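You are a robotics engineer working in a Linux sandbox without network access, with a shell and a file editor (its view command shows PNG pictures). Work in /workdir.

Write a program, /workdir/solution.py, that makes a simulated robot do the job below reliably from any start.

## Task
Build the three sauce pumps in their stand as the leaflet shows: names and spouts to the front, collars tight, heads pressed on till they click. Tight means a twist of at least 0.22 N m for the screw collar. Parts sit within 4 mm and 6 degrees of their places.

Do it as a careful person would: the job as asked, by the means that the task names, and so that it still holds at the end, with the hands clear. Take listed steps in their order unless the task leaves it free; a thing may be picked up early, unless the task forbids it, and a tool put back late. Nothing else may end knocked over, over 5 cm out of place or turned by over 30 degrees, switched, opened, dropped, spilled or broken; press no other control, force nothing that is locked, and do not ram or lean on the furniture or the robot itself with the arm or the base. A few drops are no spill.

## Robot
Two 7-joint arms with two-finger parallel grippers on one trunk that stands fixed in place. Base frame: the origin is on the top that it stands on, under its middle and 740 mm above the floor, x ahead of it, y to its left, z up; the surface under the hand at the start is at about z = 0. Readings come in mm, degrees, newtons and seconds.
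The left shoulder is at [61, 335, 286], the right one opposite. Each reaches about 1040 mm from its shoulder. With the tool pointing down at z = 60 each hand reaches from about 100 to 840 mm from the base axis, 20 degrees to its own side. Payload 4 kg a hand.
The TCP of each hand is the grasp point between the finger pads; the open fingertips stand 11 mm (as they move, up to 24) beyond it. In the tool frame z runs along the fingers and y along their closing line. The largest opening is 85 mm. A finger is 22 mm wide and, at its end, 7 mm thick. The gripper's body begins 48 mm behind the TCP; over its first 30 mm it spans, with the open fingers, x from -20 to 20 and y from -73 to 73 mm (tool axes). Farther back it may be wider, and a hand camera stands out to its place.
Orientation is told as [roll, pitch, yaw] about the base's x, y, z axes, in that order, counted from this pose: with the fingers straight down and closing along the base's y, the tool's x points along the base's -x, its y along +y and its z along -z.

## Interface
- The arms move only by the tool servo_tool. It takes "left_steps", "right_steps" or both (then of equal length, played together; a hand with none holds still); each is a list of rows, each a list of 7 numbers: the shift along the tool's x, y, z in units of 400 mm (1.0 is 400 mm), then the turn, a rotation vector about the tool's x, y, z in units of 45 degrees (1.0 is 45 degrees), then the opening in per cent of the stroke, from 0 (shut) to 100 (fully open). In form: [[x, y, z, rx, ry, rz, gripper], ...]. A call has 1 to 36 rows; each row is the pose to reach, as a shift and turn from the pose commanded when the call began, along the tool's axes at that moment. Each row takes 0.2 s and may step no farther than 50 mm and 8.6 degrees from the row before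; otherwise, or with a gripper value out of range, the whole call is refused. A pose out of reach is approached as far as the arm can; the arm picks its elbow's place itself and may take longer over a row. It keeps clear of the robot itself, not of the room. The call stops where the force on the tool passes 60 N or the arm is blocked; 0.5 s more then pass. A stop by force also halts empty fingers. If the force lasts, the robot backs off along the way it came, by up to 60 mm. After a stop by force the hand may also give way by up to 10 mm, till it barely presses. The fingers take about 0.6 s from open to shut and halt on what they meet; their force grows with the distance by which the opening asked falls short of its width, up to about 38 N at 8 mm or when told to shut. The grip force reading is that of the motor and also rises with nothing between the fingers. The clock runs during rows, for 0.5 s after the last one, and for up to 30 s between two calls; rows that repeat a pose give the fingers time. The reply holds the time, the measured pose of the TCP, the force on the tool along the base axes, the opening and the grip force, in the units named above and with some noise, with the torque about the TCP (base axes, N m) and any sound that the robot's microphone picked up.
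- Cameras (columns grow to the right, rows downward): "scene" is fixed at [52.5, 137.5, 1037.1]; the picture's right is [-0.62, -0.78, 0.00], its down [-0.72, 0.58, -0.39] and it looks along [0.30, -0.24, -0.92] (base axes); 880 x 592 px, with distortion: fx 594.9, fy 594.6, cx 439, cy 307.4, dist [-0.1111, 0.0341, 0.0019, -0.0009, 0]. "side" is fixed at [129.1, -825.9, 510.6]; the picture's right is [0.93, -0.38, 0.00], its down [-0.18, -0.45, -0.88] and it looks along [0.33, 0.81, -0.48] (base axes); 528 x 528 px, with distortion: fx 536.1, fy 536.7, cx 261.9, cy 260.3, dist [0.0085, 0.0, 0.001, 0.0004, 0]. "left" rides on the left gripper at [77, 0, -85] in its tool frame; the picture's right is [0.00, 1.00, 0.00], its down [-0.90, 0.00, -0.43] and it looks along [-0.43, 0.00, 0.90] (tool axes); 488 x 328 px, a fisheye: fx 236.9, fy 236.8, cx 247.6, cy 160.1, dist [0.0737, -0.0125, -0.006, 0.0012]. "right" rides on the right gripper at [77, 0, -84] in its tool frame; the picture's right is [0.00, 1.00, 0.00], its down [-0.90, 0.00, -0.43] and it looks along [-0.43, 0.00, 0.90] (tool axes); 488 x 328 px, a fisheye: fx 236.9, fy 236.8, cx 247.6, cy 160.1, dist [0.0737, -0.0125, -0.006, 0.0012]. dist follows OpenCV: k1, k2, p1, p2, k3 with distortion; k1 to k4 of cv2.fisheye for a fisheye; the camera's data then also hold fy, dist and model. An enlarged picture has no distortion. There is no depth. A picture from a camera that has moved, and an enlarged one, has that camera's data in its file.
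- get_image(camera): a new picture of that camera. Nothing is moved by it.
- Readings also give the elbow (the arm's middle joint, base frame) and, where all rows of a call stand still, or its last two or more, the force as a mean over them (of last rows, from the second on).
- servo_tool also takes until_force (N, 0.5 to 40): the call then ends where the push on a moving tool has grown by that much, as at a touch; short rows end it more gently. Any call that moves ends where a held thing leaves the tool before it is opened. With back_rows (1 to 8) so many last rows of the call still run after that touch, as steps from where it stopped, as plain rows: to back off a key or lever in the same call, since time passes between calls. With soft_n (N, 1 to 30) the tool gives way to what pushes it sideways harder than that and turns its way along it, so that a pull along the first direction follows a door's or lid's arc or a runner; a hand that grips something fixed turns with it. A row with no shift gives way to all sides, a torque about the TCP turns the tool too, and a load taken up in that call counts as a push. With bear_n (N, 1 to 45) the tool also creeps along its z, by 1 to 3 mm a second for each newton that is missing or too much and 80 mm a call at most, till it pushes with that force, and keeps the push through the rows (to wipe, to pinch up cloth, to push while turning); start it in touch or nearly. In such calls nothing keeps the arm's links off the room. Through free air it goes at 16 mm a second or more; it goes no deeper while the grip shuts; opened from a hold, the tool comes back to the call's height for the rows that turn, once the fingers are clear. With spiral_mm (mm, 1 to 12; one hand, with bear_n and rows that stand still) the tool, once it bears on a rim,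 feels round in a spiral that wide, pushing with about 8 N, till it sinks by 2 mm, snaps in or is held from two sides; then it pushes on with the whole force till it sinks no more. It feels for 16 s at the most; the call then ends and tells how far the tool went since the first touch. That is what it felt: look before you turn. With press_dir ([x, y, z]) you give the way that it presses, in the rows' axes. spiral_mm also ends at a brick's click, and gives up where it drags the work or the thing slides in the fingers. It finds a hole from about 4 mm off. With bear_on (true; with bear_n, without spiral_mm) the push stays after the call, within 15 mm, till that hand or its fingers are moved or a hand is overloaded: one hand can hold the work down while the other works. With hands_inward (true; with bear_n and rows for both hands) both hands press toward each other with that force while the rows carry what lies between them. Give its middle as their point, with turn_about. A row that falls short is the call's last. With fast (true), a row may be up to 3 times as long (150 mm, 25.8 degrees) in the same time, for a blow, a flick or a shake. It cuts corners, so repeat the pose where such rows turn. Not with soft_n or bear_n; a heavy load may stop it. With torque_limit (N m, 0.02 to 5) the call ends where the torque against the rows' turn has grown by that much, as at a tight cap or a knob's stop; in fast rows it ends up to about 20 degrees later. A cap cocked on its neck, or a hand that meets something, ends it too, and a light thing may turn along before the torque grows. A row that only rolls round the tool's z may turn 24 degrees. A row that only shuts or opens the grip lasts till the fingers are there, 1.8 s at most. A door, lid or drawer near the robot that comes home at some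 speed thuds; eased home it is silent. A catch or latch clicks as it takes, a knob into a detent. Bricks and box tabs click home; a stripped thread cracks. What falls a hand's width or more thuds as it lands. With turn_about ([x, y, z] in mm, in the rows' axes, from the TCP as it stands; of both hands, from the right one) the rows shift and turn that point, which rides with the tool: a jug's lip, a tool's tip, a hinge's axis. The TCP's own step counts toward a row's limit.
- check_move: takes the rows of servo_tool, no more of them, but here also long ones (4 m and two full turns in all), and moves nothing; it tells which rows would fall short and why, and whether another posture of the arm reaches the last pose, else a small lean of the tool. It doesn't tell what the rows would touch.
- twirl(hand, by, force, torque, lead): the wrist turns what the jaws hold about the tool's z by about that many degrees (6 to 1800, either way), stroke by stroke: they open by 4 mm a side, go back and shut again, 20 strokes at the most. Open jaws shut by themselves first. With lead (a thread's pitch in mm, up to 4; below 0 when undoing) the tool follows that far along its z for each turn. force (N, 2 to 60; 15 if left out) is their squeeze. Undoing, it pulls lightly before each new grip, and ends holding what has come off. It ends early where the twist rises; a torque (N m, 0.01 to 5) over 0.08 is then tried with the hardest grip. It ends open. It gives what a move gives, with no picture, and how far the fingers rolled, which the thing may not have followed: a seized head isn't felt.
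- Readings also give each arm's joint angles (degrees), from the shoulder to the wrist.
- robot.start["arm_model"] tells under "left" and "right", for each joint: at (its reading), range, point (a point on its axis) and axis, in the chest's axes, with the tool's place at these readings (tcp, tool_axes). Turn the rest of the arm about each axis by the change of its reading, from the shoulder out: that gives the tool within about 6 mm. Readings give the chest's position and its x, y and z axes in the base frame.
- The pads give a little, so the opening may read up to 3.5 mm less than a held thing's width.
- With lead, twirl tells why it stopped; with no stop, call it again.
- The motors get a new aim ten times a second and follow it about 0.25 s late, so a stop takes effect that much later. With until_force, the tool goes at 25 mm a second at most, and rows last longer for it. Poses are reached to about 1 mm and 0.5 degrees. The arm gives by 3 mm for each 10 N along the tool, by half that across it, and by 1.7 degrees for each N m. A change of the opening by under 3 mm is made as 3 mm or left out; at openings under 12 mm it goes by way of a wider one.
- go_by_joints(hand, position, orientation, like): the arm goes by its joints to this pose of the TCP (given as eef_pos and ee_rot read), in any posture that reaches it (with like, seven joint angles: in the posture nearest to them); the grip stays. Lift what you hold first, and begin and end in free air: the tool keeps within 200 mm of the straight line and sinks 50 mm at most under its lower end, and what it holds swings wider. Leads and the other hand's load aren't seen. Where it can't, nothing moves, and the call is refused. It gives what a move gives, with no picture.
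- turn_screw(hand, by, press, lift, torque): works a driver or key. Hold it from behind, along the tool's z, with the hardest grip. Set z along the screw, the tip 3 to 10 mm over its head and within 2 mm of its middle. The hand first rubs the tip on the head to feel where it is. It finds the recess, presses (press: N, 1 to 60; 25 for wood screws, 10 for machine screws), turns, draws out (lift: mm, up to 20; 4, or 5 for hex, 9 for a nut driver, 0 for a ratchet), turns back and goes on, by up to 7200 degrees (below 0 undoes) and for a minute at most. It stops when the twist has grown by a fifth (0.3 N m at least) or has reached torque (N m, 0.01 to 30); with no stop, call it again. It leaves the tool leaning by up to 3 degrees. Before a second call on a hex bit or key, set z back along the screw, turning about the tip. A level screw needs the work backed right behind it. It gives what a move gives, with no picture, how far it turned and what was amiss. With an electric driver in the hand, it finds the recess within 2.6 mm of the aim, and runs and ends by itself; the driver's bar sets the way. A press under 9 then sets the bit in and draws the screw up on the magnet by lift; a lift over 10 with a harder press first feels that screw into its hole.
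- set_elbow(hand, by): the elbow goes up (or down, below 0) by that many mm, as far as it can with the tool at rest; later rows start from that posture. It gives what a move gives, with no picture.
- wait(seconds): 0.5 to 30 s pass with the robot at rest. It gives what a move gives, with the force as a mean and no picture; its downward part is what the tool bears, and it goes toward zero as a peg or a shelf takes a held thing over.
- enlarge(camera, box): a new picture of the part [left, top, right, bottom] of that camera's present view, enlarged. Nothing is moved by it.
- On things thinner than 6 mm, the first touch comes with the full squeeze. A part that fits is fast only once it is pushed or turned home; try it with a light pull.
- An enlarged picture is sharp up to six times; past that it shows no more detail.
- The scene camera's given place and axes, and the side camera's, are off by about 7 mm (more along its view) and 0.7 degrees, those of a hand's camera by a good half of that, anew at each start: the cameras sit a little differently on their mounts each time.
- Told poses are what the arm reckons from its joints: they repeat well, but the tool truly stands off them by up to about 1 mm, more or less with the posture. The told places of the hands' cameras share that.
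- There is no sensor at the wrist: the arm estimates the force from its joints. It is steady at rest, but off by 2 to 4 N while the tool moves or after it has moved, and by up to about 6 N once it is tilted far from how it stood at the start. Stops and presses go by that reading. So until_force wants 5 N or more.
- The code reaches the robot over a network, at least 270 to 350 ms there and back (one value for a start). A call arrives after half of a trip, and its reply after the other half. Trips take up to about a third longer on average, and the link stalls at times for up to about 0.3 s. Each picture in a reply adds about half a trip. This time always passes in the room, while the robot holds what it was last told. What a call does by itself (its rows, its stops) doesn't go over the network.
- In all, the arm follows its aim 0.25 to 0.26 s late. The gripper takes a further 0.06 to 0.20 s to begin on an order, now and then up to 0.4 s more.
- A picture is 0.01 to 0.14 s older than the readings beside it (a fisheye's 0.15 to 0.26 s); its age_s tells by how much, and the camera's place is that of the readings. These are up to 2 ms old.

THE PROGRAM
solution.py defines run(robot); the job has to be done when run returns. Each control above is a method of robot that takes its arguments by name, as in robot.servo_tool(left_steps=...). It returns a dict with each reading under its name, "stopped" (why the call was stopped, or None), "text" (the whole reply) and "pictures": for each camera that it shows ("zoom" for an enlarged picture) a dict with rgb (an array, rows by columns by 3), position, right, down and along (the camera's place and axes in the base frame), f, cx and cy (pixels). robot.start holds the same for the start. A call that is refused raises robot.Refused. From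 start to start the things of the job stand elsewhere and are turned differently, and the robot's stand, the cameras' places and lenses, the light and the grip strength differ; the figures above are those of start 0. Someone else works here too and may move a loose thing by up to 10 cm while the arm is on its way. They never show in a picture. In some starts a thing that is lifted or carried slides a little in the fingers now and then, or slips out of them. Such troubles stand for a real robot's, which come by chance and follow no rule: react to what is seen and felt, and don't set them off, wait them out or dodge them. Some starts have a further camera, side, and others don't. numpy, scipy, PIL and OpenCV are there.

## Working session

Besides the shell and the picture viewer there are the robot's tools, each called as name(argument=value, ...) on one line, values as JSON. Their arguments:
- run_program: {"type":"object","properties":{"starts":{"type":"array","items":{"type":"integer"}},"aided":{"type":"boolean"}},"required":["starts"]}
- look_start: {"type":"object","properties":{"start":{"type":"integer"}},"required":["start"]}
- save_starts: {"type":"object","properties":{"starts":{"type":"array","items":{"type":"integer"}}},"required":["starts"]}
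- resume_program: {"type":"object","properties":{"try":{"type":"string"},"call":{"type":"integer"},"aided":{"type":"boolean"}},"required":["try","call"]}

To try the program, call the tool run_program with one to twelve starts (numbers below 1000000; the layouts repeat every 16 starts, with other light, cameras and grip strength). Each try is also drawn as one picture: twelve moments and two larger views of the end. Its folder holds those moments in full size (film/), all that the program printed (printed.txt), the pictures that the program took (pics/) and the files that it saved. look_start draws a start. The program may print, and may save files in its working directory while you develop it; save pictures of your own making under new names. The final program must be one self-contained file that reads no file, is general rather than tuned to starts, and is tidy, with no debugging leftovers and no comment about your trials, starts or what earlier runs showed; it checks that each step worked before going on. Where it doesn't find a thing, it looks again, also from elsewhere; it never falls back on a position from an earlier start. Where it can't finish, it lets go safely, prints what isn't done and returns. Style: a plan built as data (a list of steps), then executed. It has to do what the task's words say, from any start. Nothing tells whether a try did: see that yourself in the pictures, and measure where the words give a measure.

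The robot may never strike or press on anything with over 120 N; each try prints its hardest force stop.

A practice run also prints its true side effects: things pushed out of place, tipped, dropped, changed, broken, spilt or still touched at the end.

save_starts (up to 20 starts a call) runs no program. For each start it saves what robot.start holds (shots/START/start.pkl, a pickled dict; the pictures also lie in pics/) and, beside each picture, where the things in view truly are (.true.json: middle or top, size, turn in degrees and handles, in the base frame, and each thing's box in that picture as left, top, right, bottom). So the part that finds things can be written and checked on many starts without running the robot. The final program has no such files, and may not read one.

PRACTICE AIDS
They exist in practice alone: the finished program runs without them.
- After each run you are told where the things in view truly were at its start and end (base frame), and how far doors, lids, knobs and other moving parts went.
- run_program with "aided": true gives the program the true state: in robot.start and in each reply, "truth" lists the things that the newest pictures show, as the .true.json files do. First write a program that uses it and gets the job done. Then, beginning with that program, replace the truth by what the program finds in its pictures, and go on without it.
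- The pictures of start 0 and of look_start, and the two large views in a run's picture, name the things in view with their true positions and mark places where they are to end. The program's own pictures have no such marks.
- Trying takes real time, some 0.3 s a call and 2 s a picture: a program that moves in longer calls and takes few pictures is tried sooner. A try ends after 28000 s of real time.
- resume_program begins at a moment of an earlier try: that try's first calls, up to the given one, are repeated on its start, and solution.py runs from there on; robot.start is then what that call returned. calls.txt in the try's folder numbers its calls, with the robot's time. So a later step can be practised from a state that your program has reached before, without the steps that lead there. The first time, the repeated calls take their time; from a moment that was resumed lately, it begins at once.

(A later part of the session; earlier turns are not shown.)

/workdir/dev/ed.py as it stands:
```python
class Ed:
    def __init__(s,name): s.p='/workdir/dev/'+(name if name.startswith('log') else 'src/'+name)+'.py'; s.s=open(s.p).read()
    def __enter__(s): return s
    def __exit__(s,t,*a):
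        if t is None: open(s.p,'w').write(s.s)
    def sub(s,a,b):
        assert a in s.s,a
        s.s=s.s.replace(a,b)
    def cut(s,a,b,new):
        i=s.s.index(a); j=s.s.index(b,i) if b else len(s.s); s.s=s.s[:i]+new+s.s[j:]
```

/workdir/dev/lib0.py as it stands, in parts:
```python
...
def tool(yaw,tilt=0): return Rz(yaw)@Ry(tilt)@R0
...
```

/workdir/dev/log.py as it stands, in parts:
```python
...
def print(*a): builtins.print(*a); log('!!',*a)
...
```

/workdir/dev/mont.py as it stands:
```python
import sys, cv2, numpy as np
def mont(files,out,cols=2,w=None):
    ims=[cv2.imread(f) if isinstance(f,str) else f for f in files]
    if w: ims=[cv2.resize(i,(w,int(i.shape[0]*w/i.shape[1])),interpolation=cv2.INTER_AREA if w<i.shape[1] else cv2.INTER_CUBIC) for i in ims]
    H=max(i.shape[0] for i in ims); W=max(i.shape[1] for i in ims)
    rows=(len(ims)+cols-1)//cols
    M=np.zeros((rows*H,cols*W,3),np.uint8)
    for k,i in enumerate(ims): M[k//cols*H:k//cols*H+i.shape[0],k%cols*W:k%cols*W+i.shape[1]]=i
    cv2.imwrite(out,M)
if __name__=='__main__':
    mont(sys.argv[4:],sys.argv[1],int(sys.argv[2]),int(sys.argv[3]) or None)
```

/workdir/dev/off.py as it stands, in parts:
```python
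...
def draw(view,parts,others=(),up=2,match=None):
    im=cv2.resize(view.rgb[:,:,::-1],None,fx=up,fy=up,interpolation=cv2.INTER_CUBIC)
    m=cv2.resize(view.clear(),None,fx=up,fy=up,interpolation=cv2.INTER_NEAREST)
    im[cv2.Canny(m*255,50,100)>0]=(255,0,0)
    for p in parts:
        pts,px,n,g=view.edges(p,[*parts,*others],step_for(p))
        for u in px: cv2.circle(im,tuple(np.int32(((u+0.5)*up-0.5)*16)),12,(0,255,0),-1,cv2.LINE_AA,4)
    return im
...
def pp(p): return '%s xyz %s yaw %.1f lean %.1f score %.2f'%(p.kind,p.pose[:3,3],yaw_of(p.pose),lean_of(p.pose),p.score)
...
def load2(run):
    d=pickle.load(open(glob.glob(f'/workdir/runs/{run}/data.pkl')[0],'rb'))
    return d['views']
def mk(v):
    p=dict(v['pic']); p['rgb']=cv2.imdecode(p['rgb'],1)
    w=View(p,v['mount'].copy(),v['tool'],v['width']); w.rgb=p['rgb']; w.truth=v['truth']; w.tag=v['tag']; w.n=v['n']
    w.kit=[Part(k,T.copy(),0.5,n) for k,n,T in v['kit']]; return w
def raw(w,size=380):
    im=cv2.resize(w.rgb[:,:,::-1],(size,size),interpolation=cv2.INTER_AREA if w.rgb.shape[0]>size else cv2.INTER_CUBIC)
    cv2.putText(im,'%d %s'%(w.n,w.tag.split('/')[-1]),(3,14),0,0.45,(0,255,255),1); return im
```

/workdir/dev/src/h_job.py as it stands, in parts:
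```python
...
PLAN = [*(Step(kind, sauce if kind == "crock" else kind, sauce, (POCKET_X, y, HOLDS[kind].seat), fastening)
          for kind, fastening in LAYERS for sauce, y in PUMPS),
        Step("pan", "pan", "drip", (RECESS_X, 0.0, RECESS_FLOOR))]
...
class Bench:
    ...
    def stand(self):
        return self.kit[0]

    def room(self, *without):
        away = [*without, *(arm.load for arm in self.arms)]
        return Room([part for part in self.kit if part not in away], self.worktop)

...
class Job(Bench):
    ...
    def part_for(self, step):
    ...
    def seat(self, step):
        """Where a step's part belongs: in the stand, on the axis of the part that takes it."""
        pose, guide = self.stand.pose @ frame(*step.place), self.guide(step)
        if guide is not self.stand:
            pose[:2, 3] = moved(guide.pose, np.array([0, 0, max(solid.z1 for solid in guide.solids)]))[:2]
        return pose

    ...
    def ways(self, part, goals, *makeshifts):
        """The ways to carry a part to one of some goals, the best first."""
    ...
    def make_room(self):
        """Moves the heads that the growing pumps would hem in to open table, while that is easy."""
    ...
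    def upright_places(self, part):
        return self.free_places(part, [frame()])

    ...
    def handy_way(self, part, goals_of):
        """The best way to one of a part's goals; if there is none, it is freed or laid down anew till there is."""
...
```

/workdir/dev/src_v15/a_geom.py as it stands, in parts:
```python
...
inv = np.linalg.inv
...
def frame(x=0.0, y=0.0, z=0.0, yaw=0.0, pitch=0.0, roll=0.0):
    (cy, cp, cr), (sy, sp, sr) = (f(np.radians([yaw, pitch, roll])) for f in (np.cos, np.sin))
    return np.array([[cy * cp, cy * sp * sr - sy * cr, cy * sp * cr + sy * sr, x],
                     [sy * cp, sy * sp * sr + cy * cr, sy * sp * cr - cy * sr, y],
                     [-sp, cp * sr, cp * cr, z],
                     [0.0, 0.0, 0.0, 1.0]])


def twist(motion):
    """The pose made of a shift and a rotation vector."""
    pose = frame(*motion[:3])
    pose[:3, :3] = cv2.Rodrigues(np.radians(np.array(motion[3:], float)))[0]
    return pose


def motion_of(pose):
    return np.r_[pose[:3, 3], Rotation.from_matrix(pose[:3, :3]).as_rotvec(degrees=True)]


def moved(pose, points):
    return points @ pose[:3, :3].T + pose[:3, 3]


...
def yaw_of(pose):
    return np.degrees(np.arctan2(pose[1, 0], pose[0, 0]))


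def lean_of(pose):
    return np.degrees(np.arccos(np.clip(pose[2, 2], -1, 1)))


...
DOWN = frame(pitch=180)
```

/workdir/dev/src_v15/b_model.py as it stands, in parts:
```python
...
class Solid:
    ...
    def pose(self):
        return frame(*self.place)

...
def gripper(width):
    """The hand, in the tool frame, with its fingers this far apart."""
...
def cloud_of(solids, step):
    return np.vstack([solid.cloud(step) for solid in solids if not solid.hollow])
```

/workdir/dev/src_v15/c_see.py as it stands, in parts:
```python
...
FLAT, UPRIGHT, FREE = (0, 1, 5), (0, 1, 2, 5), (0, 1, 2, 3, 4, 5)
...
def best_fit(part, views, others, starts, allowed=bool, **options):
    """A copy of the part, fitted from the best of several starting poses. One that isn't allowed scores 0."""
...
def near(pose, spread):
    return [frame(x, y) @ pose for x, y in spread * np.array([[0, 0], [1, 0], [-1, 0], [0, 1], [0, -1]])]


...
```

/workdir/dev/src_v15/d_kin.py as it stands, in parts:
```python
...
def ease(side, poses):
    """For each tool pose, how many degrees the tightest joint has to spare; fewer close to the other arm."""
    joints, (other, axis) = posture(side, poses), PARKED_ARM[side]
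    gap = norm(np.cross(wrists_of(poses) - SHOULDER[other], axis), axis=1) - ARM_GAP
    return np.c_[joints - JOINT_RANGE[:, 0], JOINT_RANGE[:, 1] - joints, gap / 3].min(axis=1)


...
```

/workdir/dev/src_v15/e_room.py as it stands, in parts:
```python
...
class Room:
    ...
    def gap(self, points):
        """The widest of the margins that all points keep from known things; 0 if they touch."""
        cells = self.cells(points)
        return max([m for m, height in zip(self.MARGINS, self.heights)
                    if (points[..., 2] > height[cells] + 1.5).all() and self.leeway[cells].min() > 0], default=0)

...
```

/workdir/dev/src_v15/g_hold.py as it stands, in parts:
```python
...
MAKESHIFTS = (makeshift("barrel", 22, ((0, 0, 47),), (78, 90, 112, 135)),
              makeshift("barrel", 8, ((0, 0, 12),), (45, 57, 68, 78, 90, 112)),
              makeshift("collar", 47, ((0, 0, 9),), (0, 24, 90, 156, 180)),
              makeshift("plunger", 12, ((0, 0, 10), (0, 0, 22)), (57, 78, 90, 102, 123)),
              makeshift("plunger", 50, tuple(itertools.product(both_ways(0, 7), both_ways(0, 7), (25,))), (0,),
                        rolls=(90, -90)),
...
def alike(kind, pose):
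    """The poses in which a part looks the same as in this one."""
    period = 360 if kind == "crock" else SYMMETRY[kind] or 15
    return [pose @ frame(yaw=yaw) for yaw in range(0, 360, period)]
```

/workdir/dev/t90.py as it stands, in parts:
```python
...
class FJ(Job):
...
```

```bash
cd /workdir; grep -v "picture" runs/047_start164/log.txt | cut -c1-150 | head -42; cd dev; python3 - <<'E'
from off import *
vs=load2('047_start164')
ims=[]
for v in vs[:8]:
    w=mk(v); ims.append(np.uint8(255*(raw(w,400)/255)**0.65))
mont(ims,'o.png',4)
E
```

```text
left [392.3  30.6 155.1] [  0.4 -45.   17.2] 34.6
right [ 355.8 -625.2  322. ] [-0.1  0.2 45.1] 42.3
   #1 l  servo 8  t 1211 [418.8  39.6 191.2] [-0.2 -0.1 23. ] F [0.1 1.7 1.6] w 34.6 q [ 23  29 -23  93  13  60 107] 
   #3 l peek servo 3  t 1213 [473.  63. 211.] [ 0.   0.3 22.6] F [0.8 1.1 0.6] w 34.6 q [ 18  32 -23  85  13  66 114] 
  refit  2 False head [418.   39.5 133. ] yaw 172.8 lean 0.0 sc 0.50 | true-est [ -99.2 -300.5 -132.5] dyaw 3 tilt 0 z [0.0, 21.0]
  setback it is not seen in its place
!! it is not seen in its place
   #5 l  servo 5  t 1217 [353.2  12.2 209.8] [-0.1 -0.5 23.1] F [-0.3  1.5  1.8] w 34.6 q [ 29  24 -26  97  12  61  98] 
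   #7 l  servo 8  t 1220 [409.4 -30.8 208.3] [ 0.6 -0.2 82.8] F [ 0.1 -0.4  0.9] w 34.6 q [40 32 -9 82  5 67 47] 
==== STEP steak head real 1288
   #9 l push servo 3  t 1223 [418.3  40.1 200.9] [ 0.   0.4 82.6] F [ 1.3 -1.  -0.5] w 34.6 q [ 32  27 -10  93   4  61  55] 
   #10 l push servo 1  t 1224 [417.8  40.  200.6] [-0.3  0.2 82.6] F [ 1.3 -0.1 -0.2] w 0.0 q [32 26 -9 93  5 60 54] 
   #11 l push/align servo 2 {'until_force': 8} t 1226 [418.1  39.8 195.6] [-0.3  0.2 82.6] F [1.4 0.7 0.5] w 0.0 q [32 27 -9 93  5 60 54] 
   #12 l push/align servo 1 {'until_force': 8} t 1227 [418.3  39.4 192.4] [ 0.3 -0.3 83.1] F [2.1 1.5 0. ] w 0.0 q [33 28 -9 93  5 60 54] 
   #13 l push/lower servo 7 {'until_force': 7} t 1229 [418.6  38.6 177.7] [-0.1  0.  82.8] F [0.6 1.4 0.3] w 0.0 q [33 28 -9 94  5 57 54] stopped in r
  -> 2.4636479149832553
   #14 l push/press servo 1  t 1230 [417.6  39.1 177.5] [-0.1  0.1 82.7] F [1.1 0.3 3. ] w 0.0 q [33 28 -9 95  5 57 54] 
   #15 l push/press servo 1  t 1231 [418.5  39.4 177.1] [-0.2  0.2 82.8] F [0.7 0.1 6.9] w 0.0 q [32 28 -9 95  5 57 54] 
   #16 l push/press servo 1  t 1232 [418.7  38.8 176.7] [-0.3  0.2 82.8] F [0.9 1.1 9.1] w 0.0 q [33 28 -9 95  5 57 54] 
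   #17 l push/press servo 1  t 1233 [419.2  38.4 175.5] [-0.4  0.3 82.8] F [ 1.1  0.8 13.2] w 0.0 q [33 28 -9 95  5 56 53] 
   #18 l push/press servo 1  t 1234 [419.9  38.4 174.9] [-0.7  0.4 82.8] F [ 2.   0.3 16.1] w 0.0 q [32 28 -9 95  5 56 54] 
   #19 l push/press servo 2  t 1236 [419.   38.7 175.2] [ 0.   0.  82.8] F [1.5 1.2 1. ] w 0.0 q [32 29 -9 95  5 57 54] 
  -> (np.float64(-0.33635208501672764), False)
   #20 l push servo 1  t 1237 [418.8  38.7 200.2] [-0.1  0.  82.8] F [ 1.8  2.3 -0.3] w 0.0 q [ 32  27 -10  92   5  61  54] 
   #21 l check servo 2  t 1238 [418.3  40.4 190.5] [ 0.  -0.1 82.8] F [1.4 1.8 0.6] w 43.0 q [ 32  28 -10  94   5  60  54] 
   #23 l check/peek servo 3  t 1241 [424.7  98.6 211.5] [ 0.   0.  82.8] F [ 0.2  1.3 -0.2] w 43.0 q [ 25  23 -10  97   4  61  61] 
  refit check 2 False head [418.   39.5 130. ] yaw 172.8 lean 0.0 sc 0.50 | true-est [ -99.2 -300.5 -129.5] dyaw 3 tilt 0 z [0.0, 21.0]
  setback it is not seen in its place
!! steak head: it is not seen in its place
   #25 l seek/overview servo 10  t 1245 [419.2  39.7 230.3] [ 0.1  0.1 11. ] F [ 2.5  3.6 -0.5] w 85.0 q [ 21  27 -27  89  13  67 119] 
   #28 l seek/overview servo 10  t 1250 [418.   39.2 229.6] [ 0.3  0.  91. ] F [0.1 2.7 1.3] w 85.0 q [33 25 -9 89  4 66 46] 
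   #31 l seek/overview servo 18  t 1256 [417.9  39.2 229.4] [   0.5    0.  -129.2] F [0.  1.5 0.4] w 85.0 q [ 54  25  23  91 -10  66 -80] 
   #34 l overview/park servo 18  t 1291 [371.  611.5 321.8] [ -0.1  -0.2 132. ] F [3.8 1.4 0.3] w 85.0 q [-42  15   1  86   0  79  90] 
   #35 r seek/overview servo 18  t 1297 [380.8 -46.1 229.3] [ 0.   0.  91.4] F [-2.7  0.7 -1.3] w 85.0 q [  43   20    2   96   -1   63 -129] 
   #38 r seek/overview servo 12  t 1302 [381.  -44.2 230.3] [  0.2   0.  172. ] F [-1.8 -0.1 -2.1] w 85.0 q [ 31  22 -14  95   6  64 -55] 
   #41 r seek/overview servo 18  t 1308 [380.5 -44.2 229.9] [  0.3  -0.1 -48.4] F [-2.6  0.3 -2.4] w 85.0 q [  9  28 -48  95  23  67  68] 
   #42 r seek/overview set_e  {'by': 300} t 1310 [380.5 -44.2 230. ] [  0.3  -0.1 -48.6] F [-1.1  0.2 -1.8] w 85.0 q [ 22  23 -27  95  12  64  79] 
   #45 r scan/park servo 20  t 1346 [ 416.1 -388.1  230. ] [ -0.1  -0.2 154.6] F [-1.4  0.1 -1.6] w 85.0 q [  0  12  11 108  -3  60 -13] 
   #46 r scan/park servo 16  t 1350 [ 358.9 -627.4  320.2] [-0.1  0.3 45. ] F [-2.5  0.  -1.6] w 85.0 q [-16  18  40  87 -11  80 -78] 
   #47 r scan/park set_e  {'by': 300} t 1352 [ 359.1 -627.2  320.2] [ 0.   0.3 45.1] F [-1.4 -0.2 -1.8] w 85.0 q [-31  16  19  86  -5  79 -85] 
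   #48 l seek/scan servo 19  t 1358 [357.2 -22.4 320.6] [-0.1  0.1 40.1] F [1.  1.6 1.4] w 85.0 q [ 28  25 -35  77  14  82  78] 
   #51 l seek/scan servo 7  t 1362 [491.6 171.  320.4] [ 0.2 -0.2 69.9] F [0.8 0.5 1.3] w 85.0 q [  4  23 -24  77  10  82  82] 
```

View /workdir/dev/o.png

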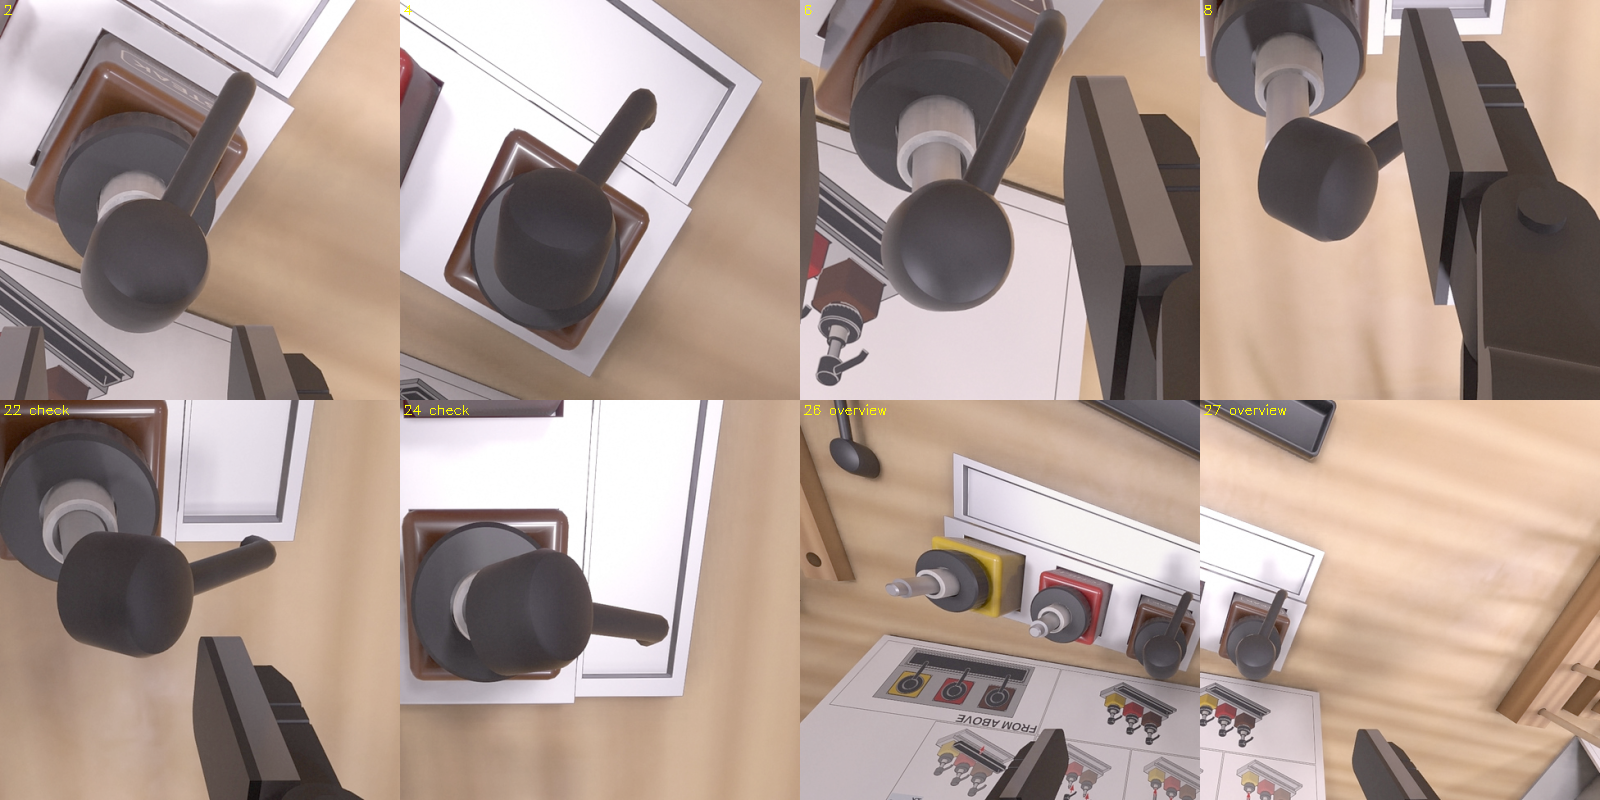

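```bash
cd /workdir/dev; cat > e123.py <<'E'
from ed import Ed
with Ed('g_hold') as e:
    e.sub('''THROAT = 52.0''','''SLANT = 60.0  # how far the hand may lean from straight down
THROAT = 52.0''')
    e.sub('''    sink in the fingers by sag, and a shift in them counts as seen if it exceeds blur.
''','''    sink in the fingers by sag, and a shift in them counts as seen if it exceeds blur. At its seat
    the hand leans by less than slant, or a push could swing the part between the pads.
''')
    e.sub('''    span: float = 11.0
''','''    span: float = 11.0
    slant: float = SLANT
''')
    e.sub("snag=10.8, loose=10.8),","snag=10.8, loose=10.8, slant=20),")
    e.sub('''            tool = goal @ grasp
            key = (np.round(tool, 1) + 0).tobytes()
            if key not in known and tool[2, 2] < -0.5:
''','''            tool, slant = goal @ grasp, hold.slant if goal[2, 3] > hold.seat / 2 else SLANT
            key = (np.round(tool, 1) + 0).tobytes()
            if key not in known and 180 - lean_of(tool) < slant:
''')
    e.sub("if depth > -6 and tool[2, 2] < -0.5 and","if depth > -6 and 180 - lean_of(tool) < SLANT and")
E
python3 e123.py; cat > t126.py <<'E'
from off import *
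vs=load2('047_start164')
for pair in ((0,1),(4,5)):
    views=[mk(vs[i]) for i in pair]; kit=views[0].kit
    part=max((p for p in kit if p.kind=='head'),key=lambda p:p.pose[2,3])
    for piv in (0,8):
      for turn in near(frame(),25)[1:]:
        st=part.pose@frame(z=piv)@twist([0,0,0,*turn[:2,3],0])@frame(z=-piv)
        f=best_fit(part,views,kit,[st],freedom=FREE,reaches=(9,7,5,4,3,2,1.5,1))
        print(pair,piv,turn[:2,3],pp(f),motion_of(inv(part.pose)@f.pose))
E
cat > t127.py <<'E'
from t90 import *
import off
w=int(sys.argv[1])
for layout in range(w,16,2):
    j=FJ(layout); out=[]
    def carry(part,way,j=j): out.append('carry(l%.0f w%.0f c%.0f)'%(180-lean_of(way.grasp),way.width,way.cost)); part.pose=way.goal
    j.carry=carry; j.make_room(); out.append('|')
    for s in PLAN:
        p=j.target=j.part_for(s)
        if s.kind=='head' or (out[0]!='|' and s.kind!='plunger'):
            try:
                way=j.handy_way(p,lambda p:alike(p.kind,j.seat(s)))
                if s.kind=='head' or way.cost>55: out.append('%s l%.0f c%.0f'%(s.kind,180-lean_of(way.grasp),way.cost))
            except Setback as e: out.append('FAIL %s %s'%(s,e))
        p.pose=j.seat(s)
    print(layout,out,j.acts,flush=True)
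E
(timeout 560 python3 t127.py 0 > o1.txt 2>&1 &); python3 t126.py; timeout 520 python3 t127.py 1 > o2.txt 2>&1; sleep 15; cat o1.txt o2.txt
```

```text
(0, 1) 0 [25.  0.] head xyz [416.64  33.5  132.24] yaw 167.2 lean 51.7 score 0.20 [ 0.58  6.12 -0.76 51.49 -4.44 -4.32]
(0, 1) 0 [-25.   0.] head xyz [419.38  40.96 132.03] yaw 173.7 lean 24.6 score 0.28 [ -1.21  -1.62  -0.97 -23.98   5.4    2.07]
(0, 1) 0 [ 0. 25.] head xyz [418.04  39.25 130.54] yaw 169.8 lean 26.4 score 0.30 [ -0.1    0.24  -2.46 -11.02  24.    -0.48]
(0, 1) 0 [  0. -25.] head xyz [414.07  38.01 139.43] yaw 177.3 lean 28.0 score 0.23 [  3.69   1.96   6.43   9.16 -26.5    6.34]
(0, 1) 8 [25.  0.] head xyz [416.93  31.91 130.63] yaw 172.7 lean 36.1 score 0.27 [ 0.09  7.66 -2.37 35.83 -4.05  1.22]
(0, 1) 8 [-25.   0.] head xyz [418.71  40.6  131.04] yaw 170.5 lean 10.5 score 0.27 [ -0.59  -1.19  -1.96 -10.53   0.08  -2.32]
(0, 1) 8 [ 0. 25.] head xyz [421.92  39.89 121.74] yaw 173.2 lean 16.8 score 0.35 [ -3.86  -0.88 -11.26  -4.96  16.04   1.09]
(0, 1) 8 [  0. -25.] head xyz [411.18  37.38 136.71] yaw 175.0 lean 31.6 score 0.23 [  6.48   2.95   3.71   7.97 -30.64   4.15]
(4, 5) 0 [25.  0.] head xyz [418.76  39.36 130.09] yaw 170.6 lean 25.8 score 0.18 [-0.79  0.03  0.09 25.7   1.76 -2.68]
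(4, 5) 0 [-25.   0.] head xyz [423.01  37.84 136.75] yaw 169.4 lean 43.1 score 0.24 [ -5.2    1.01   6.75 -40.44  15.05   1.97]
(4, 5) 0 [ 0. 25.] head xyz [418.23  41.94 126.15] yaw 169.3 lean 29.1 score 0.33 [  0.05  -2.45  -3.85 -16.76  23.73   0.15]
(4, 5) 0 [  0. -25.] head xyz [416.63  38.66 133.16] yaw 173.0 lean 37.8 score 0.22 [  1.23   0.99   3.16   0.64 -37.77   0.41]
(4, 5) 8 [25.  0.] head xyz [416.09  36.58 122.53] yaw 173.6 lean 29.9 score 0.16 [ 1.51  3.13 -7.47 28.48 -8.96  3.06]
(4, 5) 8 [-25.   0.] head xyz [415.57  43.14 123.55] yaw 171.2 lean 17.8 score 0.24 [  2.85  -3.31  -6.45 -17.29   4.27  -1.  ]
(4, 5) 8 [ 0. 25.] head xyz [421.2   41.97 126.67] yaw 167.3 lean 34.4 score 0.34 [ -2.89  -2.86  -3.33 -17.11  29.79  -0.5 ]
(4, 5) 8 [  0. -25.] head xyz [414.05  38.18 130.93] yaw 175.4 lean 33.5 score 0.16 [  3.74   1.79   0.93   6.   -32.95   4.1 ]
0 ['|', 'head l0 c18', 'head l0 c23', 'head l0 c23'] []
2 ['carry(l0 w26 c44)', '|', 'head l0 c18', 'head l0 c28', 'head l0 c19'] []
4 ['|', 'head l12 c70', 'head l0 c20', 'head l0 c32'] []
6 ['|', 'head l0 c19', 'head l0 c22', 'head l0 c17'] []
8 ['|', 'head l0 c25', 'head l12 c33', 'head l0 c15'] []
10 ['|', 'head l0 c17', 'head l12 c26', 'head l12 c30'] []
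12 ['|', 'head l12 c49', 'head l0 c39', 'head l0 c21'] []
14 ['|', 'head l12 c31', 'head l12 c18', 'head l12 c33'] []
1 ['|', 'head l0 c25', 'head l0 c20', 'head l0 c31'] []
3 ['carry(l0 w26 c60)', '|', 'head l0 c16', 'carry(l0 w8 c28)', 'head l0 c17', 'head l0 c21'] []
5 ['|', 'head l0 c18', 'head l0 c18', 'head l0 c23'] []
7 ['|', 'head l12 c30', 'head l0 c19', 'head l12 c19'] []
9 ['|', 'head l12 c46', 'head l12 c29', 'head l0 c16'] []
11 ['|', 'head l0 c20', 'head l0 c23', 'head l0 c18'] []
13 ['carry(l0 w26 c24)', '|', 'head l0 c21', 'head l12 c56', 'head l12 c26', 'pan l0 c57'] []
15 ['|', 'head l0 c19', 'head l12 c28', 'head l0 c22'] []
```

```bash
cd /workdir/dev; sed -i 's/loose=10.8, slant=20/loose=10.8, slant=30/' src/g_hold.py; cat > t126.py <<'E'
from off import *
vs=load2('047_start164'); rng=np.random.default_rng(0); ims=[]
for pair in ((0,1,2,3),(4,5)):
    views=[mk(vs[i]) for i in pair]; kit=views[0].kit
    part=max((p for p in kit if p.kind=='head'),key=lambda p:p.pose[2,3]); part.pose[2,3]=130
    res=[]
    for i in range(60):
        st=part.pose@twist(rng.normal([3,0,2,0,32,0],[4,1,3,3,10,3]))
        res.append(best_fit(part,views,kit,[st],freedom=FREE,reaches=(6,4,2.5,1.5,1,1)))
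    res.sort(key=lambda f:-f.score)
    for f in res[:12:2]: print(pair,pp(f),motion_of(inv(part.pose)@f.pose))
    ims+=[cv2.resize(draw(v,[res[0]]),(400,400),interpolation=cv2.INTER_AREA) for v in views]
mont(ims,'o.png',3)
E
cat > t128.py <<'E'
from t90 import *
for layout in (4,):
    j=FJ(layout)
    for s in PLAN[:12]: j.part_for(s).pose=j.seat(s)
    s=PLAN[12]; p=j.part_for(s); room=j.room(p)
    def show(ways):
        seen=set()
        for w in ways:
            k=(w.arm.side,round(w.width),round(180-lean_of(w.grasp)),round(yaw_of(w.grasp@DOWN)))
            if k in seen: continue
            seen.add(k)
            hand=np.vstack([cloud_of(gripper(round(x)),10) for x in (w.width,w.opening)])
            print('  ',k,'c%.0f'%w.cost,'open',w.opening,'gap',room.gap(moved(p.pose@w.grasp,hand)),'ease %.0f %.0f'%(ease(w.arm.side,p.pose@w.grasp)[0],ease(w.arm.side,w.goal@w.grasp)[0]),w.grasp[:3,3].round())
            if len(seen)>5: break
    print(layout,pp(p),(inv(j.stand.pose)@p.pose)[:3,3]); show(j.ways(p,alike('head',j.seat(s))))
    print('table'); show(j.ways(p,j.upright_places(p)))
    print('makeshift'); show(j.ways(p,j.upright_places(p),*(h for k,h in MAKESHIFTS if k=='head')))
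E
(python3 t128.py > o1.txt 2>&1 &); python3 t126.py; sleep 20; cat o1.txt
```

```text
(0, 1, 2, 3) head xyz [417.05  38.79 136.94] yaw 163.2 lean 48.2 score 0.60 [  0.83   0.82   6.94 -14.86  45.85  -1.28]
(0, 1, 2, 3) head xyz [417.    38.76 136.87] yaw 163.5 lean 47.7 score 0.58 [  0.88   0.86   6.87 -14.56  45.41  -1.28]
(0, 1, 2, 3) head xyz [416.85  38.8  136.43] yaw 163.5 lean 47.5 score 0.57 [  1.03   0.84   6.43 -14.38  45.23  -1.39]
(0, 1, 2, 3) head xyz [417.01  38.42 136.7 ] yaw 164.0 lean 47.1 score 0.54 [  0.83   1.19   6.7  -11.42  45.73  -2.13]
(0, 1, 2, 3) head xyz [416.5   38.75 136.55] yaw 165.1 lean 43.8 score 0.48 [  1.37   0.92   6.55 -14.12  41.43  -1.09]
(0, 1, 2, 3) head xyz [417.44  38.28 134.28] yaw 167.2 lean 41.1 score 0.43 [ 0.38  1.28  4.28 -6.7  40.6  -2.18]
(4, 5) head xyz [414.08  38.77 136.51] yaw 160.4 lean 47.2 score 0.59 [  3.78   1.21   6.51 -13.27  45.31  -4.36]
(4, 5) head xyz [414.03  38.59 136.39] yaw 161.0 lean 46.8 score 0.55 [  3.81   1.4    6.39 -11.09  45.45  -4.77]
(4, 5) head xyz [413.96  38.39 136.2 ] yaw 161.4 lean 46.1 score 0.53 [ 3.85  1.6   6.2  -9.45 45.1  -5.17]
(4, 5) head xyz [413.53  38.87 134.55] yaw 163.8 lean 43.2 score 0.47 [ 4.34  1.18  4.55 -8.29 42.4  -4.17]
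(4, 5) head xyz [413.37  38.91 134.59] yaw 165.6 lean 41.7 score 0.44 [ 4.49  1.16  4.59 -8.13 40.91 -2.92]
(4, 5) head xyz [413.39  39.07 134.63] yaw 166.7 lean 40.2 score 0.43 [  4.49   1.     4.63 -10.15  38.93  -1.6 ]
4 head xyz [ 418.15 -217.39    0.  ] yaw 179.5 lean 0.0 score 0.50 [-59.63 166.71   0.  ]
   ('left', 26, 12, 30) c70 open 35 gap 1 ease 41 35 [ 3.  2. 29.]
   ('left', 26, 12, -150) c71 open 35 gap 1 ease 41 35 [ 3.  2. 29.]
   ('left', 26, 0, -30) c73 open 35 gap 1 ease 39 42 [-5.  0. 27.]
   ('left', 26, 24, -150) c76 open 35 gap 1 ease 39 34 [ 7.  4. 29.]
   ('right', 26, 0, -30) c76 open 35 gap 1 ease 12 47 [-5.  0. 27.]
   ('left', 26, 24, 30) c77 open 35 gap 1 ease 39 34 [ 7.  4. 29.]
table
   ('left', 26, 36, -150) c56 open 35 gap 2 ease 26 27 [12.  7. 29.]
   ('left', 26, 45, 30) c57 open 35 gap 4 ease 18 28 [15.  9. 28.]
   ('left', 26, 45, -150) c58 open 35 gap 4 ease 18 9 [15.  9. 28.]
   ('left', 26, 36, 30) c59 open 35 gap 2 ease 26 37 [12.  7. 29.]
   ('left', 26, 12, 30) c62 open 35 gap 1 ease 41 39 [ 3.  2. 29.]
   ('left', 26, 12, -150) c63 open 35 gap 1 ease 41 28 [ 3.  2. 29.]
makeshift
   ('left', 8, 20, 180) c56 open 16.5 gap 2 ease 33 36 [46. -0. 29.]
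   ('left', 26, 36, -150) c56 open 35 gap 2 ease 26 27 [12.  7. 29.]
   ('left', 26, 45, 30) c57 open 35 gap 4 ease 18 28 [15.  9. 28.]
   ('left', 26, 45, -150) c58 open 35 gap 4 ease 18 9 [15.  9. 28.]
   ('left', 8, 20, 0) c58 open 16.5 gap 2 ease 33 27 [46.  0. 29.]
   ('left', 26, 36, 30) c59 open 35 gap 2 ease 26 37 [12.  7. 29.]
```

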